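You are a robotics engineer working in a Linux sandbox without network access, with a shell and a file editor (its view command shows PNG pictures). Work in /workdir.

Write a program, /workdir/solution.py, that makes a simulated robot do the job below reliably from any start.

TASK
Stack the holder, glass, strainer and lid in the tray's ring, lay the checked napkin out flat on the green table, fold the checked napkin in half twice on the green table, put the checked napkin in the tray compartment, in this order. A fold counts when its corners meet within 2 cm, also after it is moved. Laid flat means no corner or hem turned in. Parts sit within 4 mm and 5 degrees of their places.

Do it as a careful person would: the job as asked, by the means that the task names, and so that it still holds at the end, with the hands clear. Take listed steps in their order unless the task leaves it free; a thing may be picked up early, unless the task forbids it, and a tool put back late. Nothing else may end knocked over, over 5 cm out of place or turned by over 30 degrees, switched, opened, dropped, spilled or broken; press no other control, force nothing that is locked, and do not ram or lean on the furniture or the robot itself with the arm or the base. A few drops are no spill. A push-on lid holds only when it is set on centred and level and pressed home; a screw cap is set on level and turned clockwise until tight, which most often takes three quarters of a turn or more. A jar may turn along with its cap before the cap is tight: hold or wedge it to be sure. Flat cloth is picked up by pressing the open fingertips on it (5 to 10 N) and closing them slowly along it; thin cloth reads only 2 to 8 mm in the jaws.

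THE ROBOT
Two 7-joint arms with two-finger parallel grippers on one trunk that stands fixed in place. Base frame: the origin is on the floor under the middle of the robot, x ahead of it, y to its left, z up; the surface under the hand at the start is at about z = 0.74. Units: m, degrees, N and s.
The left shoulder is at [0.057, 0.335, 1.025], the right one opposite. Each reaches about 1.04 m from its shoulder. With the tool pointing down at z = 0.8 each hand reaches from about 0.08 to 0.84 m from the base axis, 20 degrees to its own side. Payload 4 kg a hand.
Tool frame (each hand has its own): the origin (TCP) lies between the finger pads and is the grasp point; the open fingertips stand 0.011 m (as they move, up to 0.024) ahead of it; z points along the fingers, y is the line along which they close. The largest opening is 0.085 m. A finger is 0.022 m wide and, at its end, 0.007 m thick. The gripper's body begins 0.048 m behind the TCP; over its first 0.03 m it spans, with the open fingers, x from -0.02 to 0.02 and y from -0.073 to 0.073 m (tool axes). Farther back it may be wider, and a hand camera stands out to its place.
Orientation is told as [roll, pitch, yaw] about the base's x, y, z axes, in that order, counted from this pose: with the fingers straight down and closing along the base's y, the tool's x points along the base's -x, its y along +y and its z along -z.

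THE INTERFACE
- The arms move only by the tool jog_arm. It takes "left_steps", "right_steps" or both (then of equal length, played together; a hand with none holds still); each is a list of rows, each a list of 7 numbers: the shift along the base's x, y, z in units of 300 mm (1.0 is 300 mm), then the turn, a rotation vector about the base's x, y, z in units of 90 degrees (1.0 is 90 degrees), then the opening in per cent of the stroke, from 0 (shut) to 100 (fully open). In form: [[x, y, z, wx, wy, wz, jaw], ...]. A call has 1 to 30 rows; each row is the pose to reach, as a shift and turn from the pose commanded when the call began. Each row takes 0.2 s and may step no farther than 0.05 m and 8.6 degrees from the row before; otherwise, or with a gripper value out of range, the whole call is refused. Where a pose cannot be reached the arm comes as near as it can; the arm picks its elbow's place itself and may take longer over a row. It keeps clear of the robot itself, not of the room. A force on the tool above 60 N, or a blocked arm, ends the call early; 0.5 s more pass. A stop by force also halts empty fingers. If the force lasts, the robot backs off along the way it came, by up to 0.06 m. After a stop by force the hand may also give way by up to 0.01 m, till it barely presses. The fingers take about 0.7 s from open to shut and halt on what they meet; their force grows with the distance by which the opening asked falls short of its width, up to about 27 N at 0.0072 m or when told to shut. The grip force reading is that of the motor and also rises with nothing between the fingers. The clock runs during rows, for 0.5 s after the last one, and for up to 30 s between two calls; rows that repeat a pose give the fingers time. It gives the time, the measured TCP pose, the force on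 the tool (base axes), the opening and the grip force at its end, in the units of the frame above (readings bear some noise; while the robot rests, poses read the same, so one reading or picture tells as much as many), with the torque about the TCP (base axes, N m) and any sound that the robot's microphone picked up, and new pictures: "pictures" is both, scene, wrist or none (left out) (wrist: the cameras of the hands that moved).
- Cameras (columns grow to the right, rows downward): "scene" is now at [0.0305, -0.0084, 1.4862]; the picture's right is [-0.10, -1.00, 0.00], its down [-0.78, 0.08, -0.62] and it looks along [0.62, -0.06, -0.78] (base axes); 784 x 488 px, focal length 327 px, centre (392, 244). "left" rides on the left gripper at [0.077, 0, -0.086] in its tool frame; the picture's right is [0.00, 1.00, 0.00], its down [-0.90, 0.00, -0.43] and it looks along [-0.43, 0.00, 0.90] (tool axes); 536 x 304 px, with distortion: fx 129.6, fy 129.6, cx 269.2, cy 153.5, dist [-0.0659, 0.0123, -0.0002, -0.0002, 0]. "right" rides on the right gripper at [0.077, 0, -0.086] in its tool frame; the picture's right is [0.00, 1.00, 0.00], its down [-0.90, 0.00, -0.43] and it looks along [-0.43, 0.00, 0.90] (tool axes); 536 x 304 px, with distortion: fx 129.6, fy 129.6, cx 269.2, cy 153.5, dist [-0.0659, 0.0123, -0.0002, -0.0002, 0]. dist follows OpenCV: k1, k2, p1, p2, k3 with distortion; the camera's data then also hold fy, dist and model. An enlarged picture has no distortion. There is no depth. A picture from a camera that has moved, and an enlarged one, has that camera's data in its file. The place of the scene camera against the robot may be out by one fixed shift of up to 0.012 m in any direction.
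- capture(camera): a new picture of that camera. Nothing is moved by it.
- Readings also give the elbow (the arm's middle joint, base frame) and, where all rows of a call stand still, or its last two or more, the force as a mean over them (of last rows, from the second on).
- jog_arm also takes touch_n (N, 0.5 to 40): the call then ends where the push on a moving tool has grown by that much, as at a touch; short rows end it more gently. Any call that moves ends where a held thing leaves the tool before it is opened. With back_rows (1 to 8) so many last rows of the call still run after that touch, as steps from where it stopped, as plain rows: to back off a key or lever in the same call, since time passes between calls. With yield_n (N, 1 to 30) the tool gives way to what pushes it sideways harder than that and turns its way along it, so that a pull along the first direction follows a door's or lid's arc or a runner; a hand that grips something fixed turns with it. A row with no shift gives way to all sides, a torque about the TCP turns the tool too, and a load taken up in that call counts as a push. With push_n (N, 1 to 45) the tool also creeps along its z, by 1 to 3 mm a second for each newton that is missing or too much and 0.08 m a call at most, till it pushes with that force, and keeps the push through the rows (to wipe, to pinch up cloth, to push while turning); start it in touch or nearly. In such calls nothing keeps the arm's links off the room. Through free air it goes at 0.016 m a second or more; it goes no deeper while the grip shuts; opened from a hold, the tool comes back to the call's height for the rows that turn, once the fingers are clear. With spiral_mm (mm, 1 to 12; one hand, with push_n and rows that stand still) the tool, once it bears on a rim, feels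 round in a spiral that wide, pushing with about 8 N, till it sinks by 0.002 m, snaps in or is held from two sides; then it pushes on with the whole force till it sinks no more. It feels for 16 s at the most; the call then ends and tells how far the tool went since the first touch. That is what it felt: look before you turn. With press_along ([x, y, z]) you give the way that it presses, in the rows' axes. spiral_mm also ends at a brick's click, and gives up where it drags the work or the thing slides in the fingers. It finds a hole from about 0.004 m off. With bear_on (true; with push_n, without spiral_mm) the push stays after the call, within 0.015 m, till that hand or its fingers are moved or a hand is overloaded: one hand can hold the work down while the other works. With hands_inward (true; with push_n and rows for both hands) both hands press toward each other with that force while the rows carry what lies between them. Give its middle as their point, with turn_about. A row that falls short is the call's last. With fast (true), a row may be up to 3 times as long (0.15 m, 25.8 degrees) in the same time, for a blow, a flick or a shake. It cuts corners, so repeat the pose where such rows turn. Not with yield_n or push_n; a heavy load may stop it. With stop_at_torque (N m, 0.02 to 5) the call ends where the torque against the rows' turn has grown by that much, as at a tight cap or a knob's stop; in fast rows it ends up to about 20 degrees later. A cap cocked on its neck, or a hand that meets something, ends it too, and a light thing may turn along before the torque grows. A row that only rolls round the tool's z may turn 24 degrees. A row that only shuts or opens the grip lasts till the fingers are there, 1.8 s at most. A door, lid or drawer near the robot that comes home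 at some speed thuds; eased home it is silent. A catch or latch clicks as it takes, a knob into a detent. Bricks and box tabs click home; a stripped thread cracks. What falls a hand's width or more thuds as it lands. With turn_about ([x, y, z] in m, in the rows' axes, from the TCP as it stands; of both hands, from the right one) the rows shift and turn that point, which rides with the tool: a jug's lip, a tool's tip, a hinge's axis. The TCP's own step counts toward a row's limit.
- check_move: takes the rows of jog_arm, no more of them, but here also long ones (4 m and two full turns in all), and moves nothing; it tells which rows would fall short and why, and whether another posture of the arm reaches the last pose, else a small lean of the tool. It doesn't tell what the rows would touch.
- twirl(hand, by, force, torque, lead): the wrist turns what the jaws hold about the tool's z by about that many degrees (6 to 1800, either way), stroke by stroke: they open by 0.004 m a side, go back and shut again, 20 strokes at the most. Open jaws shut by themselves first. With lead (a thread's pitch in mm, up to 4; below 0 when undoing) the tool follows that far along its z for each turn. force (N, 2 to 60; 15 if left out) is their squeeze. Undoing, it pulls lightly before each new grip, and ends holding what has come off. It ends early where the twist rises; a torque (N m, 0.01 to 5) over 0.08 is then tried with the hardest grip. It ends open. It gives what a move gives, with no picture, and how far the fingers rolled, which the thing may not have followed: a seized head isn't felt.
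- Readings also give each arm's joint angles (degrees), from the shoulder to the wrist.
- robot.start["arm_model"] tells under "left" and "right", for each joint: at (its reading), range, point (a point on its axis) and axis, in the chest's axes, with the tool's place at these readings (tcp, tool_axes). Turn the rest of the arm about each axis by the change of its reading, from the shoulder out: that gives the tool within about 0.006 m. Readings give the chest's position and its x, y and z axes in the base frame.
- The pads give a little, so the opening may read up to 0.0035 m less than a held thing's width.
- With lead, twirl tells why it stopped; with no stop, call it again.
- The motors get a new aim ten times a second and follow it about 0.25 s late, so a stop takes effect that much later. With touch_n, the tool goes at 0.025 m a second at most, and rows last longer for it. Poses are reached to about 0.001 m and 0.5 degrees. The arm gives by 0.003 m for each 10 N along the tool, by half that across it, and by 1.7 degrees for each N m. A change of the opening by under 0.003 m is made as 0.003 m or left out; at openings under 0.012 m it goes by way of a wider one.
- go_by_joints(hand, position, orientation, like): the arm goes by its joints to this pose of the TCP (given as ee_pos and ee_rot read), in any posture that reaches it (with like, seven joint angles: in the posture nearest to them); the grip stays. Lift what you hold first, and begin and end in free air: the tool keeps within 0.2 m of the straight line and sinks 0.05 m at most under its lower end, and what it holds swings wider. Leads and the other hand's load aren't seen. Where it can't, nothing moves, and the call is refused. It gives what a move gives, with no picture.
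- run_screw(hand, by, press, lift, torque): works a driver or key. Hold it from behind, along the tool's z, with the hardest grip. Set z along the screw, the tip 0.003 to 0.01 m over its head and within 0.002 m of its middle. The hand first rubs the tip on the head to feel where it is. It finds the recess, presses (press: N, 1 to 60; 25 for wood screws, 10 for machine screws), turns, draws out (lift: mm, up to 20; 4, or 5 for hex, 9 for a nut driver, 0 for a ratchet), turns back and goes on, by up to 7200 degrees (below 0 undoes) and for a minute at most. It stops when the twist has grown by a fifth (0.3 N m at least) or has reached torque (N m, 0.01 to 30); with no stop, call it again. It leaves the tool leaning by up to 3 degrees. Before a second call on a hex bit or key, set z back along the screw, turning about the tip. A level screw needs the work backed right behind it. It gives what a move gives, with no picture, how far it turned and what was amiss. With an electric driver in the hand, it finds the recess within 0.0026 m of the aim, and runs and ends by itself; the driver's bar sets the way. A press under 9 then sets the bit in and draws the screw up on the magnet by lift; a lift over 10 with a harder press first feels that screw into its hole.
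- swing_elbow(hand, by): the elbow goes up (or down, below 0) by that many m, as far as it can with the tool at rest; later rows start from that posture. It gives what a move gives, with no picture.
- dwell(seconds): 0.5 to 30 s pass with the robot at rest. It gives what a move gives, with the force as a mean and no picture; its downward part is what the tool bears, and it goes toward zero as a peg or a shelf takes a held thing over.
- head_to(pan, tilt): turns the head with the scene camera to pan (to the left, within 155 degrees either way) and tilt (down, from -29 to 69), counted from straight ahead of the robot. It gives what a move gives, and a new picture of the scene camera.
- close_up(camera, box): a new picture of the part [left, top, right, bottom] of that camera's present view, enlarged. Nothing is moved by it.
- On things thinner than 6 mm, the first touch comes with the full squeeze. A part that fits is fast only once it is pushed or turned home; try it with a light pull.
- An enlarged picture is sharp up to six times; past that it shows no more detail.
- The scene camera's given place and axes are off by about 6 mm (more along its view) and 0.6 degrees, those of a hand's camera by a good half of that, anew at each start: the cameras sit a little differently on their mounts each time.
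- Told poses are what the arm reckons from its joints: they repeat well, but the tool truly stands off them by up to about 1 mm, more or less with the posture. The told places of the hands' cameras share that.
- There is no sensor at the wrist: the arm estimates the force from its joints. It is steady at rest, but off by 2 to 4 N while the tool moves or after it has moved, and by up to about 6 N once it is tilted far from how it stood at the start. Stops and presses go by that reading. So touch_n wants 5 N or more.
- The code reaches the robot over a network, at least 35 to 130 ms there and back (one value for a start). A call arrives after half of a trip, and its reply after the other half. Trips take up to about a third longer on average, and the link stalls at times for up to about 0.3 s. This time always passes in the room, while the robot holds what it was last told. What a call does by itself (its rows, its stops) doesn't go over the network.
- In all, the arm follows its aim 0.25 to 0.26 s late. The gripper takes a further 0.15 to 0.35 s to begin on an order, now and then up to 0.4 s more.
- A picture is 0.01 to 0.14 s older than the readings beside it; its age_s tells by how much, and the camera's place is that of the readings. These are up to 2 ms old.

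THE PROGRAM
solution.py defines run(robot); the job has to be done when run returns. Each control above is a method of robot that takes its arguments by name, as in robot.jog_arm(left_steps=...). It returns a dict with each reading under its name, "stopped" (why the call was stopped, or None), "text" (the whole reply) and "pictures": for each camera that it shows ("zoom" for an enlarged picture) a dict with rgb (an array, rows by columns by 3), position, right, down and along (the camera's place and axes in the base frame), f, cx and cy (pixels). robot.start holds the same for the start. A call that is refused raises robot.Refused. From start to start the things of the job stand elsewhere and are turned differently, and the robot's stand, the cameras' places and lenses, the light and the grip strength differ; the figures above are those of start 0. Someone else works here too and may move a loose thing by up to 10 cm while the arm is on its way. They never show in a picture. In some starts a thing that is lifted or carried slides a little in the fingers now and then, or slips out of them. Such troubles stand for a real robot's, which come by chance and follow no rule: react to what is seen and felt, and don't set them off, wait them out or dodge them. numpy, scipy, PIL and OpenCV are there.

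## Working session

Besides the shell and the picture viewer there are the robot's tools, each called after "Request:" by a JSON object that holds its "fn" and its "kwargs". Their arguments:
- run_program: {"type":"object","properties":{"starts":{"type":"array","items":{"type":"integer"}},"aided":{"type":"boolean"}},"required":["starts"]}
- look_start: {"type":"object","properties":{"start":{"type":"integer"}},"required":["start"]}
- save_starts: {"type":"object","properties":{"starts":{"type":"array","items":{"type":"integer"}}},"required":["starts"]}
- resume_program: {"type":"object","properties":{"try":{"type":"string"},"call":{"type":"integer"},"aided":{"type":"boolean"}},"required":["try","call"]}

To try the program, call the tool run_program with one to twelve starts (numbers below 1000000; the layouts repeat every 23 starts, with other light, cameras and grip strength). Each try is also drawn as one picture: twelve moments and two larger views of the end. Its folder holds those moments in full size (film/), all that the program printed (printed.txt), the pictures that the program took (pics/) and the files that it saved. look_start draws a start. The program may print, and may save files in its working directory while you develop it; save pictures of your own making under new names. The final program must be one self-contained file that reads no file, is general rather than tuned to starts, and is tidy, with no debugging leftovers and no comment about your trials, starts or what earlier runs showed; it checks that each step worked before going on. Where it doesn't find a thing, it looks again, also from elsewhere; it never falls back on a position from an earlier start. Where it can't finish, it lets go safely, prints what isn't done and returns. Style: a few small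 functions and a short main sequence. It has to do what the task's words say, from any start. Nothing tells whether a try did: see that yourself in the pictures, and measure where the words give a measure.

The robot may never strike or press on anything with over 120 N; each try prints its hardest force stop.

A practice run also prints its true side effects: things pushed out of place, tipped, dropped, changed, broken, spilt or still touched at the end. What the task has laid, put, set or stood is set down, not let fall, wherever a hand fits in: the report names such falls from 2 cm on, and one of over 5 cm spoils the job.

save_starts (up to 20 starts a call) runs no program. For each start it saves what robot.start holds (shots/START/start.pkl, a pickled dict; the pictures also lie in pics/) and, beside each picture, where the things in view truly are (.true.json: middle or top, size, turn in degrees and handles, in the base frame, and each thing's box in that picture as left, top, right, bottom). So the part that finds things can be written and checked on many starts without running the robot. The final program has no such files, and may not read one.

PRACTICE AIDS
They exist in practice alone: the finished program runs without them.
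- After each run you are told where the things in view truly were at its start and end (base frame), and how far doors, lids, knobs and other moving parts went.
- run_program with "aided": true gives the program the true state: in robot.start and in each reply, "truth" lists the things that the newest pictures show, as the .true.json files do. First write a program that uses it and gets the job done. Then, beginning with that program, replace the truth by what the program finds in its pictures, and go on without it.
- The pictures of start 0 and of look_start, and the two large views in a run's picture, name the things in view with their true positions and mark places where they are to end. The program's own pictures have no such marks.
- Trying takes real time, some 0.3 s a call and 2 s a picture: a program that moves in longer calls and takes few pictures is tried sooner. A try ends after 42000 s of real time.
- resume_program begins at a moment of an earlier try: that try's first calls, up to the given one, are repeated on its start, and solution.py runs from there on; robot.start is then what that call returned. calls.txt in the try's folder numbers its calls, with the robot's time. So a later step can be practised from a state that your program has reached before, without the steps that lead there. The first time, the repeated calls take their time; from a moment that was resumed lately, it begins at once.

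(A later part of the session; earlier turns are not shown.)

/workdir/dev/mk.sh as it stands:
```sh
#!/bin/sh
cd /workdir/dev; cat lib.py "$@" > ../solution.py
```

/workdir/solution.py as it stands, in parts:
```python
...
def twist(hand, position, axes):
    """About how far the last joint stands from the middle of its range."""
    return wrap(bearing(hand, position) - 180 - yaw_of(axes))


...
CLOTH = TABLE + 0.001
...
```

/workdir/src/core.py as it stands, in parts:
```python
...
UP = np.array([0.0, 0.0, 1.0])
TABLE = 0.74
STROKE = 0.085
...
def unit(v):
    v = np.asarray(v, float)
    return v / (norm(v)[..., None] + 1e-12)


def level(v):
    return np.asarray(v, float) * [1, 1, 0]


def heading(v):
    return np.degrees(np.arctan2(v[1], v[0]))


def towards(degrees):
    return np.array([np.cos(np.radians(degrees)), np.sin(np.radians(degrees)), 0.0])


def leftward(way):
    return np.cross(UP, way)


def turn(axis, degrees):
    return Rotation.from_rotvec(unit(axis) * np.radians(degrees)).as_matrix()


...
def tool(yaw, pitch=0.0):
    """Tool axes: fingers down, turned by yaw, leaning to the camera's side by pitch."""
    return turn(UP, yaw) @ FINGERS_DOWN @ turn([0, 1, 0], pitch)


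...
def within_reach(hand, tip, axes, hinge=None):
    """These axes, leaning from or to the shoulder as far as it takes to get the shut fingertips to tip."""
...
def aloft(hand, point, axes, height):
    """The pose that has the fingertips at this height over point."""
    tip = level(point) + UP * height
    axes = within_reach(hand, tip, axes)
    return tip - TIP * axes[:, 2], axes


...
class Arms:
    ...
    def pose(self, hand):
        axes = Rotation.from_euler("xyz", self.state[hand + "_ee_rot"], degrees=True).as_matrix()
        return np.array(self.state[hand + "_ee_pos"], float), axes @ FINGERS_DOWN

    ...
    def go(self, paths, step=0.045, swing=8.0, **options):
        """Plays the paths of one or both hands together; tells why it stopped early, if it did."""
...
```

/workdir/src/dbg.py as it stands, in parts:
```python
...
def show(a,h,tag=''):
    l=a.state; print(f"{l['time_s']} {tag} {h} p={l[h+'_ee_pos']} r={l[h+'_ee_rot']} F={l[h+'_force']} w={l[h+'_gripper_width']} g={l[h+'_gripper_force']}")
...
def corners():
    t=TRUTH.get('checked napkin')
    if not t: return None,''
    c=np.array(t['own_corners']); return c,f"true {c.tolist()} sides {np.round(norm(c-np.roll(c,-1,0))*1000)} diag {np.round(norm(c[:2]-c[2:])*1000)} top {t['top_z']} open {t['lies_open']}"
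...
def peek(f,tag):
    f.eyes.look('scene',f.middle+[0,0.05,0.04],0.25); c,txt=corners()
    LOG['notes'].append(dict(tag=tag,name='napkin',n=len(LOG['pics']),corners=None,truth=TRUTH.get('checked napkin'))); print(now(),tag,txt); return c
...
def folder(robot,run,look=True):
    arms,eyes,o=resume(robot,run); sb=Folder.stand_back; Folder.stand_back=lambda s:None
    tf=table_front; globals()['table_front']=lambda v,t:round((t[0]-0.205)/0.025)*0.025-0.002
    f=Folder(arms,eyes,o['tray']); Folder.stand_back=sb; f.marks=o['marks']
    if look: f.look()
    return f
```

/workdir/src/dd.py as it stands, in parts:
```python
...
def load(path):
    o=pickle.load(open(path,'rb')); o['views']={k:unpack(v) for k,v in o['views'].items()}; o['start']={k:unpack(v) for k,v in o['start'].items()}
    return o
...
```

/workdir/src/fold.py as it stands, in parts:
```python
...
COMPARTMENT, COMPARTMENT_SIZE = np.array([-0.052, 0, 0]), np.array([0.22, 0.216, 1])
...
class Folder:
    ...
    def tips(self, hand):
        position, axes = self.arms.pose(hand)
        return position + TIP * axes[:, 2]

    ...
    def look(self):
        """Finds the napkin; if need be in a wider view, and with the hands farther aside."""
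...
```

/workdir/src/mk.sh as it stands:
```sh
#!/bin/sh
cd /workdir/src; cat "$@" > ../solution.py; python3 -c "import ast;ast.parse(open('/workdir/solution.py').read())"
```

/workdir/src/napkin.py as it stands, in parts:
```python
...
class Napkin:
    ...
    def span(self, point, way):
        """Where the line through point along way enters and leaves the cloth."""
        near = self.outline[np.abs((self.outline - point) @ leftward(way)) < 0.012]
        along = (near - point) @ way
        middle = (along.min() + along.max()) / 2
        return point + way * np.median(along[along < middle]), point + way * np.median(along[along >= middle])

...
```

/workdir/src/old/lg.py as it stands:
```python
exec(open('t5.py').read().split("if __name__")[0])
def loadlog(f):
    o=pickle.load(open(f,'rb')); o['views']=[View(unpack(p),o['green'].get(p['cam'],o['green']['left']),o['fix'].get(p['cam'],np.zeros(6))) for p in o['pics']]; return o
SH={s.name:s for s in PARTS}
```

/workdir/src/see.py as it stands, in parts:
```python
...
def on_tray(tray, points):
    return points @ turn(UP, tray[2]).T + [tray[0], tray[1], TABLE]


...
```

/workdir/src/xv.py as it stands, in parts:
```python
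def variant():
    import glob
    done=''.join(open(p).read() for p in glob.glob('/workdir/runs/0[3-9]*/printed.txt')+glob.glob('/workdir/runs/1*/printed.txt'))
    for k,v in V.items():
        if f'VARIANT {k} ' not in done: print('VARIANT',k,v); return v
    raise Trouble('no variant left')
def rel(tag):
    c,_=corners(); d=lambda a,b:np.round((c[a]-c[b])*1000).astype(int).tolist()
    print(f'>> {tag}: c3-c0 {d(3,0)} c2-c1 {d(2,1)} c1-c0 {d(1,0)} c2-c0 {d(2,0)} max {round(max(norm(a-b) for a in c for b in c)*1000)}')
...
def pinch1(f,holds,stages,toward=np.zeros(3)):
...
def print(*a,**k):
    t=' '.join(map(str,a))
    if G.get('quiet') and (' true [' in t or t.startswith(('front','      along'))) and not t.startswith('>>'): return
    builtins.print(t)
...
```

```bash
cd /workdir/src; cat stack.py; cat sheet.py; cat pp.sh; cat lg.py
```

```text
# ---------------------------------------------------------------- stacking

CRUISE = 0.90
RING_PLACE = np.array([0.11, 0, 0.006])
LIKELY, SURE = 0.2, 0.26


def hand_points(position, axes, width):
    """Points on the outside of the gripper and its camera."""
    tip, half = fingertips(width), width / 2
    slices = [(0.011, half + 0.007, tip), (0.011, half + 0.012, tip - 0.018), (0.012, half + 0.024, tip - 0.036),
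              (0.02, half + 0.031, -0.048), (0.02, 0.073, -0.078), (0.04, 0.06, -0.11), (0.045, 0.045, -0.16)]
    points = [(i * x, j * y, z) for x, y, z in slices for i in (-1, 0, 1) for j in (-1, 1)]
    points += [(i * 0.011, j * half, tip) for i in (-1, 1) for j in (-1, 1)]
    points += [(i * 0.02, j, -0.048) for i in (-1, 0, 1) for j in (-0.02, 0, 0.02)]
    points += [(i * x, j, z) for i in (-1, 1) for x, z in ((0.06, -0.07), (0.095, -0.085)) for j in (-0.022, 0.022)]
    return position + np.array(points) @ axes.T


def clearance(position, axes, width, things):
    points = hand_points(position, axes, width)
    return min([thing.gap(points) for thing in things] + [points[:, 2].min() - TABLE + 0.005])


def opening(shape):
    return min(STROKE, shape.width + 0.024)


def grip_at(part, axes):
    """Where the TCP has to be to hold the part."""
    return part.foot + part.axis * part.shape.grip - axes[:, 2] * (fingertips(part.shape.width) - part.shape.depth)


def carried(part, foot, spin):
    """The turn that stands the part upright and then spins it, and the part standing on foot after that."""
    rotation = turn(UP, spin) @ align(part.axis, UP)
    return rotation, Sighting(part.shape, foot, UP, handle=None if part.handle is None else rotation @ part.handle)


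def plan_placing(part, axes, seat, things, tray):
    """The least awkward spin with which the hand can stand the part on seat, and its cost."""
    best = np.inf, None
    for spin in np.arange(0, 360, 10) + bearing("left", seat) - 180 - yaw_of(align(part.axis, UP) @ axes):
        rotation, placed = carried(part, seat, spin)
        position, there = grip_at(placed, rotation @ axes), rotation @ axes
        cost = 0.3 * abs(twist("left", position, there))
        if placed.handle is not None:
            outward = placed.handle @ towards(tray[2])
            cost += 200 * max(0, outward - 0.8, -0.4 - outward)
        if cost < best[0] and reachable("left", position + 0.06 * UP, there):
            cost += 6000 * max(0, 0.008 - clearance(position, there, part.shape.width + 0.012, things))
            best = min(best, (cost, spin), key=lambda option: option[0])
    return best


def plan_grip(part, seat, others, stack, tray, now):
    """Tool axes with which the part can be both taken and placed."""
    options = []
    for pitch in (15, 20, 25, 30, 40, 50, 55, -15, -30, -45, -55):
        for yaw in np.arange(0, 360, 10) + yaw_of(align(part.axis, UP) @ now):
            axes = align(UP, part.axis) @ tool(yaw, pitch)
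            position, lean = grip_at(part, axes), angle(axes[:, 2], -UP)
            if lean < 50 and reachable("left", position, axes) and reachable("left", above(position, axes), axes):
                change = np.degrees(Rotation.from_matrix(axes @ now.T).magnitude())
                cost = abs(pitch) + 0.5 * max(0, lean - 20) + 0.05 * abs(twist("left", position, axes)) + 0.15 * change
                options.append((cost, position, axes))
    best = np.inf, None
    for cost, position, axes in sorted(options, key=lambda option: option[0]):
        if cost > best[0]:
            break
        path = [position - back * axes[:, 2] for back in (0, 0.025, 0.05)]
        room = min(clearance(p, axes, opening(part.shape), others) for p in path)
        room = min([room] + [part.handle_gap(hand_points(p, axes, part.shape.width)) + 0.004 for p in path])
        cost += 6000 * max(0, 0.014 - room) + (np.inf if room < 0.002 else 0)
        if cost < best[0]:
            best = min(best, (cost + plan_placing(part, axes, seat, stack, tray)[0], axes), key=lambda option: option[0])
    if best[1] is None:
        raise Trouble(f"there is no way to take hold of the {part.shape.name}")
    return best[1]


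def above(position, axes):
    """The point at cruising height from which the fingers come in along their own line."""
    return position - axes[:, 2] * max(0.05, (CRUISE - position[2]) / -axes[2, 2])


def near_line(point, a, b, distance=0.11):
    point, a, b = level(point), level(a), level(b)
    t = np.clip((point - a) @ (b - a) / ((b - a) @ (b - a) + 1e-9), 0, 1)
    return norm(a + t * (b - a) - point) < distance


class Stacker:
    """Builds the stack with the left hand."""

    def __init__(self, arms, eyes, tray):
        self.arms, self.eyes, self.tray = arms, eyes, tray
        self.stack, self.loose = [], {}

    def seat(self, shape):
        return level(self.stack[0].foot + self.stack[-1].foot) / 2 + UP * (FLOOR + shape.seat)

    def rise(self):
        position, axes = self.arms.pose("left")
        height = max([CRUISE] + [part.top[2] + 0.05 for part in self.stack])
        if position[2] < height - 0.003:
            back = position - 0.03 * axes[:, 2]
            self.arms.go({"left": [(back,), (level(back) + UP * max(height, back[2]),)]})

    def find_ring(self):
        """Looks closely at either end of the tray for the ring, which is the bottom of the stack."""
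        for end in (0, 180, 0):
            tray = self.tray + [0, 0, end]
            place = on_tray(tray, RING_PLACE)
            axes = tool(bearing("left", place) - 180, 15)
            self.rise()
            self.arms.travel({"left": (place - 0.09 * axes[:, 2], axes)})
            views = [self.eyes.look("left", place, 0.075)]
            ring = measure(Sighting(RING, place, UP), views, np.diag([0.003, 0.003, 0.0001]), 0.002 * np.eye(3)[:2])
            if ring.score > 0.45:
                self.eyes.shift_scene(level(ring.foot - place))
                self.tray, self.stack = tray + level(ring.foot - place), [ring]
                return
        raise Trouble("the tray's ring is not to be seen")

    def others(self, shape):
        return [part for other, part in self.loose.items() if other is not shape] + self.stack

    def look_around(self, around, half):
        """Notes the loose parts that show near this point and are not known yet."""
        views = self.eyes.both(around, half)
        for shape in PARTS[len(self.stack) - 1:][::-1]:
            if shape not in self.loose:
                part = spot(shape, views, around, 1.7 * half, None, self.others(shape))
                if part.score > (LIKELY if shape is GLASS else SURE):
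                    self.loose[shape] = part

    def find(self, shape):
        """Looks beside the tray, then farther round and over it, until the part is seen."""
        for offset in [(0.02, 0.23), (0, 0.4), (0.18, 0.23), (-0.12, 0.23), (0.02, 0), (0, -0.23)]:
            if shape in self.loose:
                break
            around = np.array([self.tray[0] + offset[0], self.tray[1] + offset[1], TABLE + 0.04])
            self.rise()
            self.arms.travel({"left": aloft("left", around + 0.03 * towards(-270), tool(-270), 0.96)})
            self.look_around(around, 0.17)
        if shape not in self.loose:
            raise Trouble(f"the {shape.name} is not to be seen")
        return self.loose[shape]

    def approach(self, shape):
        """Brings the open fingers right over the part, looking until it is where it was thought to be."""
        checked = False
        for _ in range(12):
            part = self.find(shape)
            here, now = self.arms.pose("left")
            axes = plan_grip(part, self.seat(shape), self.others(shape), self.stack, self.tray, now)
            position = grip_at(part, axes)
            ready = position - axes[:, 2] * (shape.height - shape.grip + shape.depth + 0.022)
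            change = np.degrees(Rotation.from_matrix(axes @ now.T).magnitude())
            if checked and norm(here - ready) < 0.008 and change < 6:
                return part, ready, position, axes
            if norm(np.cross(here - ready, axes[:, 2])) > 0.03 or change > 25:
                self.rise()
                ready = above(position, axes)
            self.arms.travel({"left": (ready, axes)}, jaw=100 * opening(shape) / STROKE)
            self.loose[shape] = spot(shape, self.eyes.both(part.middle), part.middle, 0.06, part, self.stack)
            checked = self.loose[shape].score > SURE
            if not checked:
                self.loose.clear()
        raise Trouble(f"the {shape.name} does not stay where it is seen")

    def holds(self, shape):
        return abs(self.arms.width("left") - shape.width + 0.0007) < 0.003

    def pick(self, shape):
        """Takes the part; gives it as it was seen, or None after a miss."""
        part, ready, position, axes = self.approach(shape)
        self.arms.move("left", ready, axes)
        if not self.arms.move("left", position, axes, touch_n=8):
            self.arms.move("left", jaw=0)
            if self.holds(shape):
                return part
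        self.release(shape)
        return None

    def place(self, part):
        """Carries the held part to the stack and stands it on its seat; if that fails, back to where it was."""
        arms, shape, seat = self.arms, part.shape, self.seat(part.shape)
        position, axes = arms.pose("left")
        over = level(seat) + UP * (self.stack[-1].top[2] + 0.018)
        tops = [other.top[2] + 0.02 for other in self.others(shape) if near_line(other.middle, part.foot, over)]
        height = max([over[2], part.foot[2] + 0.035, *tops])
        spin = plan_placing(part, axes, seat, self.stack, self.tray)[1]
        if spin is None:
            return
        rotation, placed = carried(part, over, spin)
        lifted = position + UP * (height - part.foot[2] - shape.lowest(part.axis))
        goal = over + rotation @ (position - part.foot)
        arms.move("left", lifted)
        arms.travel({"left": (goal + UP * (height - over[2]), rotation @ axes)})
        if height > over[2] + 0.004:
            arms.move("left", goal, rotation @ axes)
        if not any(self.line_up(placed) and self.lower(placed) for _ in range(3)):
            arms.move("left", goal + UP * (height - over[2]))
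            arms.travel({"left": (lifted, axes)})
            arms.move("left", position - 0.01 * UP, step=0.004, touch_n=6)

    def line_up(self, placed):
        """Looks how the part sits in the fingers and brings it upright to where it should be; tells if that worked."""
        shape, over = placed.shape, placed.foot
        for doubt in (1, 1, 2, 1):
            if self.arms.width("left") < shape.width - 0.012:
                raise Slipped(f"the {shape.name} has slipped out")
            position, axes = self.arms.pose("left")
            shift = doubt * np.array([0.006 * axes[:, 0], 0.0015 * axes[:, 1], 0.006 * axes[:, 2]])
            swivel = doubt * np.array([0.03 * axes[:, 0], 0.17 * axes[:, 1]])
            part = measure(placed, self.eyes.both(placed.middle), shift, swivel)
            if part.score > 0.23:
                rotation = align(part.axis, UP) if angle(part.axis, UP) > 2 else np.eye(3)
                pivot = part.foot + part.axis * shape.height * 0.75
                self.arms.move("left", over + UP * shape.height * 0.75 + rotation @ (position - pivot), rotation @ axes)
                if norm(level(part.foot - over)) < 0.003 and angle(part.axis, UP) < 3:
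                    return True
        return False

    def lower(self, part):
        """Lowers the part until it touches, feeling for the ring if need be; tells whether it got home."""
        position = self.arms.pose("left")[0]
        home = position + UP * (FLOOR + part.shape.seat - part.foot[2])
        self.arms.move("left", position - 0.008 * UP)
        self.arms.move("left", home - 0.008 * UP, step=0.003, touch_n=6)
        if part.shape is HOLDER and 0.004 < self.arms.pose("left")[0][2] - home[2] < 0.012:
            self.arms.go({"left": [()] * 3}, push_n=8, press_along=[0, 0, -1], spiral_mm=3)
        if self.arms.pose("left")[0][2] - home[2] < 0.0045:
            return True
        self.arms.move("left", position)
        return False

    def release(self, shape):
        self.arms.move("left", jaw=100 * min(STROKE, shape.width + 0.018) / STROKE)
        position, axes = self.arms.pose("left")
        self.arms.move("left", position - axes[:, 2] * (shape.height - shape.grip + shape.depth + 0.045))

    def seated(self, shape):
        """Looks for the part that was let go, and counts it to the stack if it sits right."""
        meant = Sighting(shape, self.seat(shape), UP)
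        self.loose.pop(shape, None)
        below = level(self.arms.pose("left")[0]) + UP * (TABLE + 0.04)
        if norm(level(below - meant.foot)) < 0.1:
            part = measure(meant, self.eyes.both(meant.middle), 0.003 * np.eye(3), 0.04 * np.eye(3)[:2])
            aside, high = norm(level(part.middle - meant.middle)), abs(part.middle[2] - meant.middle[2])
            if part.score > 0.33 and aside < 0.003 and high < 0.003 and angle(part.axis, UP) < 6.5:
                self.stack.append(Sighting(shape, part.middle - UP * shape.height / 2, UP, part.score, part.handle))
                return True
            if part.score > 0.33:
                self.loose[shape] = part
                return False
        self.rise()
        self.look_around(below, 0.14)
        return False

    def add(self, shape):
        for _ in range(6):
            try:
                part = self.pick(shape)
                if part is None:
                    continue
                self.place(part)
            except Slipped:
                pass
            self.release(shape)
            if self.seated(shape):
                return
        raise Trouble(f"the {shape.name} is not on the stack")

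    def build(self):
        self.find_ring()
        for shape in PARTS:
            self.add(shape)
        self.rise()

    def check(self):
        """Looks once more whether the lid is on top of the stack."""
        lid = self.stack[-1]
        seen = measure(lid, [self.eyes.look("scene", lid.middle, 0.1)], np.diag([0.003, 0.003, 0.001]), 0.05 * np.eye(3)[:2])
        if seen.score < SURE or norm(seen.top - lid.top) > 0.006:
            raise Trouble("the stack does not stand as it was built")
exec(open('lg.py').read())
def sheet(runs,t0=0,t1=1e9,cols=3,size=(520,325),crop=0.12,cams=CAMERAS):
    ims=[]
    for r in runs:
        P=loadlog(r)['pics']; last=None
        for p in P:
            if t0<p['t']<t1 and p['cam'] in cams and (p['cam'],p['t'])!=last:
                im=unpack(p)['rgb']; h,w=im.shape[:2]; last=p['cam'],p['t']
                if p['cam']=='scene': im=im[int(h*crop):int(h*(1-crop)),int(w*crop):int(w*(1-crop))]
                im=cv2.resize(im,size,interpolation=cv2.INTER_AREA); cv2.putText(im,f"{r} {p['t']}",(5,18),0,0.6,(255,255,255),2); ims.append(im)
    mont(ims,cols,'/tmp/a.png',size); print(len(ims))
#!/bin/sh
sed -E 's/stopped in row ([0-9]+) \((left|right) hand\): the force on the tool changed.*/touch/; s/ r=\[/ r[/; s/  +/ /g' /workdir/runs/$1*/printed.txt | cut -c1-${2:-190}
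exec(''.join(open(f).read() for f in open('ALL').read().split()))
import sys,time,glob; from dd import *
np.set_printoptions(precision=4,suppress=True,linewidth=150)
def loadlog(f):
    if not f.endswith('.pkl'): f=glob.glob(f'/workdir/runs/{f}*/log.pkl')[0]
    o=pickle.load(open(f,'rb')); g=lambda c:o['green']['left'] if o['green'].get(c) is None else o['green'][c]
    o['views']=[View(unpack(p),g(p['cam']),o['fix'].get(p['cam'],np.zeros(6))) for p in o['pics']]; return o
SH={s.name:s for s in PARTS}
def rgb(v): return (v.image*[100,120,100]).clip(0,255).astype(np.uint8).copy()
def draw(v,sh,foot,ax,n=400,half=0.06):
    c=foot+ax*sh.height/2; u=v.project(c); s=half*v.f/norm(c-v.position); k=n/(2*s)
    M=np.array([[k,0,n/2-k*u[0]],[0,k,n/2-k*u[1]]]); im=(cv2.warpAffine(v.image,M,(n,n),flags=cv2.INTER_CUBIC)*[100,120,100]).clip(0,255).astype(np.uint8).copy()
    d=v.position-foot; e=unit(d-(d@ax)*ax); P=sh.marks@np.array([e,np.cross(ax,e),ax,foot])
    for u,kd in zip(v.project(P)*k+M[:,2],sh.kind): cv2.circle(im,tuple(map(int,u.round())),1,[(255,0,255),(0,255,255),(255,255,0),(0,0,255)][int(kd)],-1)
    return im
```

```bash
cd /workdir/runs; grep -H -E "pinch (True|False)" 03[3-9]*/printed.txt 04*/printed.txt 05*/printed.txt | sed 's#/printed.txt##' | cut -c1-130; grep -H -E ">> FOLD2|>> END|>> hang2|>> turned" 04*/printed.txt 05*/printed.txt | sed 's#/printed.txt##'| cut -c1-130; tail -22 051*/calls.txt | cut -c1-150
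```

```text
033_start71:171.3 pinch True [(0.0019, 23.6, 7.0), (0.0024, 7.7, 8.5)] drift [0.3, 1.2]
035_start70:90.1 pinch True [(0.0019, 20.2, 8.6), (0.0019, 29.9, 8.1)] drift [1.4, 2.5]
035_start70:120.5 pinch False [(0.0251, 0.0, 0.4), (0.0258, 0.0, 1.0)] drift [-0.8, -0.6]
036_start70:144.8 pinch True [(0.011, 30.0, 10.4), (0.0046, 29.7, 9.3)] drift [20.4, 22.1]
038_start70:91.5 pinch True [(0.003, 4.3, 8.2), (0.0015, 29.9, 9.8)] drift [0.8, 2.2]
039_start70:91.4 pinch True [(0.0023, 5.4, 9.0), (0.0015, 30.0, 10.3)] drift [3.0, 1.7]
040_start70:121.5 pinch True [(0.003, 8.1, 9.2), (0.0034, 29.2, 10.5)] drift [1.7, 1.4]
040_start70:145.0 pinch True [(0.0065, 15.8, 9.5), (0.0065, 9.7, 10.4)] drift [19.5, 21.4]
041_start70:121.5 pinch True [(0.0034, 9.7, 8.7), (0.0053, 6.5, 9.4)] drift [1.1, 1.5]
041_start70:142.6 pinch True [(0.0042, 18.0, 8.4), (0.0049, 15.6, 10.2)] drift [20.2, 21.3]
044_start70:120.9 pinch True [(0.0034, 10.4, 7.3), (0.0034, 29.1, 11.9)] drift [1.4, 1.9]
045_start70:120.9 pinch True [(0.0034, 8.4, 8.5), (0.0046, 15.4, 10.7)] drift [0.9, -0.2]
046_start70:119.7 pinch True [(0.003, 14.3, 9.2), (0.0049, 15.4, 9.0)] drift [3.4, 1.4]
047_start70:121.5 pinch True [(0.0011, 2.0, 8.7), (0.0042, 9.3, 7.0)] drift [0.3, -0.8]
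048_start70:121.7 pinch True [(0.003, 13.6, 8.6), (0.0034, 29.9, 9.2)] drift [1.3, 0.8]
049_start70:120.4 pinch True [(0.0027, 29.7, 7.4), (0.003, 29.4, 8.2)] drift [2.1, 0.5]
050_start70:121.4 pinch True [(0.0046, 7.8, 8.7), (0.0034, 29.3, 7.8)] drift [2.3, -0.3]
051_start70:120.8 pinch True [(0.0019, 7.1, 7.3), (0.0027, 6.5, 10.0)] drift [0.4, -0.6]
052_start70:121.9 pinch True [(0.003, 15.1, 8.4), (0.0049, 3.6, 7.5)] drift [1.9, -0.3]
040_start70:>> hang2: c3-c0 [3, 1, -3] c2-c1 [-3, 11, -5] c1-c0 [27, -1, 1] c2-c0 [24, 10, -4] max 27
040_start70:>> FOLD2: c3-c0 [6, 5, 0] c2-c1 [0, 8, 0] c1-c0 [9, 3, 3] c2-c0 [9, 11, 3] max 15
040_start70:>> END: c3-c0 [9, 10, 0] c2-c1 [3, 1, -1] c1-c0 [6, 27, 4] c2-c0 [9, 28, 3] max 30
041_start70:>> hang2: c3-c0 [4, 7, -7] c2-c1 [-1, 15, -6] c1-c0 [27, 0, -1] c2-c0 [26, 15, -7] max 31
041_start70:>> FOLD2: c3-c0 [12, 7, 0] c2-c1 [5, 16, 3] c1-c0 [8, -2, 0] c2-c0 [13, 14, 3] max 19
041_start70:>> END: c3-c0 [0, 2, 1] c2-c1 [9, 22, 1] c1-c0 [-9, 15, 3] c2-c0 [0, 37, 4] max 37
042_start70:>> END: c3-c0 [6, 7, 0] c2-c1 [4, 0, -1] c1-c0 [6, 26, 4] c2-c0 [10, 26, 3] max 28
043_start70:>> END: c3-c0 [11, 5, 0] c2-c1 [-10, -20, 3] c1-c0 [104, 120, 11] c2-c0 [94, 100, 14] max 159
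044_start70:>> hang2: c3-c0 [2, 4, -3] c2-c1 [-5, 10, -4] c1-c0 [22, 4, 0] c2-c0 [17, 14, -4] max 22
044_start70:>> FOLD2: c3-c0 [-4, -3, 0] c2-c1 [-10, -7, 0] c1-c0 [-8, 8, 0] c2-c0 [-18, 1, 0] max 18
044_start70:>> END: c3-c0 [-7, -5, 0] c2-c1 [-8, -2, 0] c1-c0 [-14, -2, 0] c2-c0 [-22, -4, 0] max 22
045_start70:>> hang2: c3-c0 [2, 4, -3] c2-c1 [-13, 11, -6] c1-c0 [27, 3, 2] c2-c0 [14, 14, -4] max 27
045_start70:>> FOLD2: c3-c0 [-5, -3, 0] c2-c1 [-10, -9, 0] c1-c0 [-8, 9, 0] c2-c0 [-18, 0, 0] max 18
046_start70:>> hang2: c3-c0 [2, 3, -4] c2-c1 [2, 13, -7] c1-c0 [16, -1, 3] c2-c0 [18, 12, -4] max 22
046_start70:>> FOLD2: c3-c0 [-6, -3, 0] c2-c1 [-12, -9, 0] c1-c0 [-7, 10, 0] c2-c0 [-19, 1, 0] max 19
048_start70:>> hang2: c3-c0 [5, 2, -3] c2-c1 [-12, 12, -5] c1-c0 [32, -1, 3] c2-c0 [20, 11, -2] max 32
048_start70:>> turned: c3-c0 [-4, 5, -4] c2-c1 [-12, -1, -2] c1-c0 [-6, 20, 0] c2-c0 [-18, 19, -2] max 26
048_start70:>> FOLD2: c3-c0 [-3, -3, 0] c2-c1 [-11, -8, 0] c1-c0 [-9, 8, 0] c2-c0 [-20, 0, 0] max 20
049_start70:>> hang2: c3-c0 [4, 0, -2] c2-c1 [2, 10, -6] c1-c0 [18, -2, 3] c2-c0 [20, 8, -3] max 22
049_start70:>> turned: c3-c0 [-5, 6, -5] c2-c1 [-10, 2, -2] c1-c0 [-10, 20, -3] c2-c0 [-20, 22, -5] max 30
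049_start70:>> FOLD2: c3-c0 [-7, -2, 0] c2-c1 [-9, -6, 0] c1-c0 [-12, 8, 0] c2-c0 [-21, 2, 0] max 21
050_start70:>> hang2: c3-c0 [2, 2, -3] c2-c1 [3, 10, -4] c1-c0 [16, 2, 1] c2-c0 [19, 12, -3] max 23
050_start70:>> turned: c3-c0 [-4, 5, -5] c2-c1 [-10, 2, -1] c1-c0 [-5, 16, -2] c2-c0 [-15, 18, -3] max 24
050_start70:>> FOLD2: c3-c0 [1, 5, 0] c2-c1 [-11, -7, 0] c1-c0 [4, 20, -1] c2-c0 [-7, 13, -1] max 20
051_start70:>> hang2: c3-c0 [3, 1, -4] c2-c1 [0, 8, -3] c1-c0 [15, -6, 1] c2-c0 [15, 2, -2] max 16
051_start70:>> turned: c3-c0 [-8, 4, -7] c2-c1 [-7, -4, -4] c1-c0 [4, 20, -3] c2-c0 [-3, 16, -7] max 21
051_start70:>> FOLD2: c3-c0 [-11, -8, 0] c2-c1 [-4, -16, 0] c1-c0 [-11, 10, -1] c2-c0 [-15, -6, -1] max 18
052_start70:>> hang2: c3-c0 [8, 7, -8] c2-c1 [4, 10, -5] c1-c0 [13, -3, -1] c2-c0 [17, 7, -6] max 19
052_start70:>> turned: c3-c0 [-8, 6, -9] c2-c1 [-14, 1, -5] c1-c0 [9, 19, -1] c2-c0 [-5, 20, -6] max 23
052_start70:>> FOLD2: c3-c0 [-9, -7, 0] c2-c1 [-16, -14, 0] c1-c0 [13, 14, -1] c2-c0 [-3, 0, -1] max 30
98 113.8 s jog_arm
99 113.9 s close_up
100 114.0 s close_up
101 115.6 s jog_arm
102 115.7 s close_up
103 117.5 s jog_arm
104 119.3 s jog_arm
105 120.8 s jog_arm
106 120.9 s close_up
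107 121.0 s close_up
108 121.2 s close_up
109 123.8 s jog_arm
110 123.9 s close_up
111 127.3 s jog_arm
112 128.4 s dwell
113 128.5 s close_up
114 131.1 s jog_arm
115 131.2 s close_up
116 132.8 s jog_arm
117 134.0 s jog_arm
118 137.5 s jog_arm
119 137.6 s close_up
```

```bash
cd /workdir/src; cat >> xv.py <<'EOF'
def hang1(f,inside=0.024,jaw=50,pitch=0,along=0.0,rot=False,high=0.2,stages=None):
    A=f.arms; n=f.napkin; way=unit(n.corners[1]-n.corners[0]); inward=leftward(way); edge=n.span(n.centre+along*way,inward)[0]
    axes=tool(heading(way)-180,pitch); p=edge-(jaw/200*STROKE-inside)*inward; print('edge',edge,heading(way))
    axes=within_reach('left',p+0.04*UP,axes,inward*-1)
    pinch1(f,{'left':(p,axes)},stages or ((jaw,jaw,42,34,26,26),(18,9,0)),inward); show(A,'left','scooped'); peek(f,'scooped'); rel('scooped')
    s=f.tips('left'); W=heading(way)
    P=lambda pt,h,w,r:aloft('left',pt,turn(towards(w),r)@tool(w-180,pitch),TABLE+h)
    A.go({'left':[P(s,0.03,W,0),P(s+0.08*inward,high,W,0)]},step=0.035); f.middle=level(s)+[0.05,0,0.83]; peek(f,'hang'); rel('hang'); show(A,'left')
    if rot:
        end,ahead,w,sg=on_tray(f.tray,COMPARTMENT+[0,0.068,0]),towards(90),0,-1
        st=((0.19,0.2,0),(0.155,0.15,0),(0.08,0.085,12),(0,0.02,20))
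    else:
        end,ahead,w,sg=on_tray(f.tray,COMPARTMENT-[0.06,0,0]),towards(180),-90,1
        st=((0.12,0.2,0),(0.155,0.18,0),(0.14,0.14,5),(0.075,0.085,12),(0,0.02,20))
    S=[P(end-b*ahead,h,w,sg*r) for b,h,r in st]; f.middle=on_tray(f.tray,COMPARTMENT+0.05*UP)
    A.go({'left':S[:1]},step=0.035); peek(f,'over'); rel('over'); A.go({'left':S[1:]},step=0.035); peek(f,'in'); rel('in')
    steps=[(ahead*j/200*STROKE+0.002*k*UP,j) for k,j in enumerate((15,30,30,30),1)]+[(0.018*ahead+0.045*UP,30)]
    A.go({'left':[(A.pose('left')[0]+d,None,j) for d,j in steps]})
    f.middle=on_tray(f.tray,COMPARTMENT+0.012*UP); f.park['left']=f.middle+[-0.05,0.3,0.22],tool(-255); f.look(); rel('END')
EOF
cat > x9.py <<'EOF'
V={'i1':dict(),'i2':dict(rot=True)}
def dev(robot):
    k=variant(); f=folder(robot,'035'); rel('start'); hang1(f,**k)
EOF
./mk.sh $(cat ALL) dbg.py xv.py x9.py; sed -n 112,118p /workdir/runs/040*/calls.txt
```

```text
112 130.1 s jog_arm
113 132.5 s jog_arm
114 134.8 s jog_arm
115 134.9 s close_up
116 137.2 s jog_arm
117 139.3 s jog_arm
118 139.4 s close_up
```

Request:
{"fn": "resume_program", "kwargs": {"try": "040_start70", "call": 115, "aided": true}}

```text
start 70: the program ran to its end; ended at 159 s after 22 calls; force stops 0; side effects: none; picture: runs/053_start70/film.png
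truly, at the start (base frame, m): glass holder middle [0.712, 0.372, 0.774], turned 6.0 degrees; tea glass middle [0.578, 0.415, 0.795], turned -13.0 degrees; tea strainer middle [0.47, 0.384, 0.783], turned -90.0 degrees; strainer lid middle [0.389, 0.403, 0.766], turned 74.0 degrees; checked napkin middle [0.562, -0.107, 0.751], its own corners [[0.485, 0.031, 0.741], [0.366, -0.135, 0.741], [0.649, -0.214, 0.741], [0.757, -0.072, 0.741]], 57% lying open; green table top [0.665, 0.11, 0.74], turned -90.0 degrees; tray compartment top [0.478, 0.195, 0.746], turned -90.0 degrees; narrow board middle [0.525, 0.384, 0.746], turned -90.0 degrees; tea tray middle [0.53, 0.195, 0.75], turned -90.0 degrees
truly, at the end (base frame, m): glass holder middle [0.712, 0.372, 0.774], turned 6.0 degrees; tea glass middle [0.578, 0.415, 0.795], turned -13.0 degrees; tea strainer middle [0.47, 0.384, 0.783], turned -90.0 degrees; strainer lid middle [0.389, 0.403, 0.766], turned 74.0 degrees; checked napkin middle [0.47, 0.194, 0.752], its own corners [[0.546, 0.107, 0.747], [0.554, 0.141, 0.752], [0.553, 0.144, 0.751], [0.553, 0.117, 0.747]], 27% lying open; green table top [0.665, 0.11, 0.74], turned -90.0 degrees; tray compartment top [0.477, 0.195, 0.746], turned -90.0 degrees; narrow board middle [0.525, 0.384, 0.746], turned -90.0 degrees; tea tray middle [0.53, 0.195, 0.75], turned -90.0 degrees
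VARIANT i1 {}
>> start: c3-c0 [6, 5, 0] c2-c1 [0, 8, 0] c1-c0 [9, 3, 3] c2-c0 [9, 11, 3] max 15
edge [ 0.4728 -0.1994  0.741 ] -89.11285169927092
144.5 scooped left p=[0.4956, -0.2013, 0.7685] r=[0.3, 0.4, 90.5] F=[-2.6, -0.7, 12.8] w=0.0072 g=21.3
>> scooped: c3-c0 [6, 6, 0] c2-c1 [0, 8, 0] c1-c0 [9, 5, 3] c2-c0 [9, 13, 3] max 16
>> hang: c3-c0 [-2, 3, -5] c2-c1 [1, 3, -5] c1-c0 [-9, 24, -5] c2-c0 [-8, 27, -10] max 30
146.7  left p=[0.5712, -0.1918, 0.9533] r=[-10.0, 10.4, 90.1] F=[-0.3, -0.2, 0.4] w=0.0034 g=11.6
>> over: c3-c0 [1, 5, -5] c2-c1 [-5, 2, -5] c1-c0 [12, 34, -2] c2-c0 [7, 36, -7] max 37
>> in: c3-c0 [6, 10, 0] c2-c1 [0, 4, -1] c1-c0 [7, 34, 5] c2-c0 [7, 38, 4] max 39
>> END: c3-c0 [7, 10, 0] c2-c1 [-1, 3, -1] c1-c0 [8, 34, 5] c2-c0 [7, 37, 4] max 38
real 263.74274802207947
```

Request:
{"fn": "resume_program", "kwargs": {"try": "040_start70", "call": 115, "aided": true}}

```text
start 70: the program ran to its end; ended at 160 s after 22 calls; force stops 0; side effects: none; picture: runs/054_start70/film.png
truly, at the start (base frame, m): glass holder middle [0.712, 0.372, 0.774], turned 6.0 degrees; tea glass middle [0.578, 0.415, 0.795], turned -13.0 degrees; tea strainer middle [0.47, 0.384, 0.783], turned -90.0 degrees; strainer lid middle [0.389, 0.403, 0.766], turned 74.0 degrees; checked napkin middle [0.562, -0.107, 0.751], its own corners [[0.485, 0.031, 0.741], [0.366, -0.135, 0.741], [0.649, -0.214, 0.741], [0.757, -0.072, 0.741]], 57% lying open; green table top [0.665, 0.11, 0.74], turned -90.0 degrees; tray compartment top [0.478, 0.195, 0.746], turned -90.0 degrees; narrow board middle [0.525, 0.384, 0.746], turned -90.0 degrees; tea tray middle [0.53, 0.195, 0.75], turned -90.0 degrees
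truly, at the end (base frame, m): glass holder middle [0.712, 0.372, 0.774], turned 6.0 degrees; tea glass middle [0.578, 0.415, 0.795], turned -13.0 degrees; tea strainer middle [0.47, 0.384, 0.783], turned -90.0 degrees; strainer lid middle [0.389, 0.403, 0.766], turned 74.0 degrees; checked napkin middle [0.474, 0.203, 0.751], its own corners [[0.557, 0.123, 0.747], [0.534, 0.13, 0.747], [0.529, 0.122, 0.747], [0.552, 0.12, 0.747]], 26% lying open; green table top [0.665, 0.11, 0.74], turned -90.0 degrees; tray compartment top [0.478, 0.195, 0.746], turned -90.0 degrees; narrow board middle [0.525, 0.384, 0.746], turned -90.0 degrees; tea tray middle [0.53, 0.195, 0.75], turned -90.0 degrees
VARIANT i2 {'rot': True}
>> start: c3-c0 [6, 5, 0] c2-c1 [0, 8, 0] c1-c0 [9, 3, 3] c2-c0 [9, 11, 3] max 15
edge [ 0.4728 -0.1994  0.741 ] -89.11285169927092
145.0 scooped left p=[0.4964, -0.2011, 0.767] r=[0.2, 0.0, 90.6] F=[-2.0, -1.2, 8.4] w=0.0046 g=6.5
>> scooped: c3-c0 [7, 6, 0] c2-c1 [14, 6, -1] c1-c0 [-4, 6, 4] c2-c0 [10, 12, 3] max 16
>> hang: c3-c0 [6, 7, -3] c2-c1 [-4, -8, -5] c1-c0 [33, 24, 1] c2-c0 [29, 16, -4] max 41
147.2  left p=[0.5722, -0.1934, 0.9594] r=[-10.6, 10.7, 90.2] F=[-0.7, -0.1, 0.8] w=0.0042 g=6.4
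>> over: c3-c0 [-6, 5, -4] c2-c1 [-6, -5, -7] c1-c0 [-18, 17, 3] c2-c0 [-24, 12, -4] max 27
>> in: c3-c0 [-6, -3, 0] c2-c1 [-7, -11, 0] c1-c0 [-22, 10, 0] c2-c0 [-29, -1, 0] max 29
>> END: c3-c0 [-5, -3, 0] c2-c1 [-5, -8, 0] c1-c0 [-23, 7, 0] c2-c0 [-28, -1, 0] max 28
real 243.29476737976074
```

```bash
cd /workdir/src; cat >> xv.py <<'EOF'
def trail(f,inside=0.024,jaw=50,pitch=0,along=0.0,R=0.07,low=0.012,high=0.06,roll=20,stages=None,L=0.075,troll=10):
    A=f.arms; n=f.napkin; way=unit(n.corners[1]-n.corners[0]); inward=leftward(way); edge=n.span(n.centre+along*way,inward)[0]; Y=towards(90)
    axes=tool(heading(way)-180,pitch); p=edge-(jaw/200*STROKE-inside)*inward; print('edge',edge,heading(way))
    axes=within_reach('left',p+0.04*UP,axes,inward*-1)
    pinch1(f,{'left':(p,axes)},stages or ((jaw,jaw,42,34,26,26),(18,9,0)),inward); show(A,'left','scooped'); peek(f,'scooped'); rel('scooped')
    s=f.tips('left'); H=heading(-inward)%360
    P=lambda pt,h,hd,r:aloft('left',pt,turn(towards(hd+90),r)@tool(hd+90-180,pitch),TABLE+h)
    c=s-L*towards(H); o=c+R*towards(H-90)
    path=[P(s,low,H,0)]+[P(o+R*towards(a+90)+L*towards(a),low,a,troll) for a in np.linspace(H,90,14)[1:]]
    A.go({'left':path},step=0.03); f.middle=level(f.tips('left'))+[0,-0.07,CLOTH]; peek(f,'turned'); rel('turned'); show(A,'left')
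    s=f.tips('left'); end=on_tray(f.tray,COMPARTMENT+[along,0.068,0]); rim=np.array([end[0],f.left,0])
    A.go({'left':[P(s+0.03*Y,0.04,90,roll*0.6),P(rim-0.03*Y,high,90,roll),P(rim+0.05*Y,high,90,roll),P(end-0.04*Y,0.035,90,roll),P(end,0.018,90,roll)]},step=0.025); f.middle=on_tray(f.tray,COMPARTMENT); peek(f,'in'); rel('in')
    steps=[(Y*j/200*STROKE+0.002*k*UP,j) for k,j in enumerate((15,30,30,30),1)]+[(0.018*Y+0.045*UP,30)]
    A.go({'left':[(A.pose('left')[0]+d,None,j) for d,j in steps]})
    f.middle=on_tray(f.tray,COMPARTMENT+0.012*UP); f.park['left']=f.middle+[-0.05,0.3,0.22],tool(-255); f.look(); rel('END')
EOF
cat > x9.py <<'EOF'
V={'j1':dict(),'j2':dict(R=0.02)}
def dev(robot):
    k=variant(); f=folder(robot,'035'); rel('start'); trail(f,**k)
EOF
./mk.sh $(cat ALL) dbg.py xv.py x9.py; python3 - <<'EOF'
exec(open('/workdir/solution.py').read().split('import pickle')[0])
for hd in (180,135,90):
    ax=turn(towards(hd+90),20)@tool(hd+90-180,0); print(hd, ax[:,2].round(2), ax[:,0].round(2), twist('left',np.array([0.48,-0.15,0.78]),ax), twist('left',np.array([0.48,0.26,0.78]),ax))
EOF
```

```text
180 [ 0.34 -0.   -0.94] [-0. -1. -0.] 41.09379637885786 79.94566440009567
135 [ 0.24 -0.24 -0.94] [-0.71 -0.71 -0.  ] 86.09379637881284 124.94566440005065
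90 [-0.   -0.34 -0.94] [-1.  0.  0.] 131.09379637876782 169.94566440000563
```

```bash
cd /workdir/src; python3 - <<'EOF'
s=open('xv.py').read()
i=s.index('def trail'); t=s[i:].replace("axes=tool(heading(way)-180,pitch)","axes=tool(heading(way),pitch)").replace("tool(hd+90-180,pitch)","tool(hd-270,pitch)")
open('xv.py','w').write(s[:i]+t)
import pickle
st=pickle.load(open('/workdir/shots/0/start.pkl','rb'))
m=st['arm_model']['left']; print(type(m), [j['range'] for j in (m['joints'] if isinstance(m,dict) and 'joints' in m else m)])
EOF
./mk.sh $(cat ALL) dbg.py xv.py x9.py
```

```text
Traceback (most recent call last):
  File "<stdin>", line 6, in <module>
TypeError: string indices must be integers, not 'str'
```

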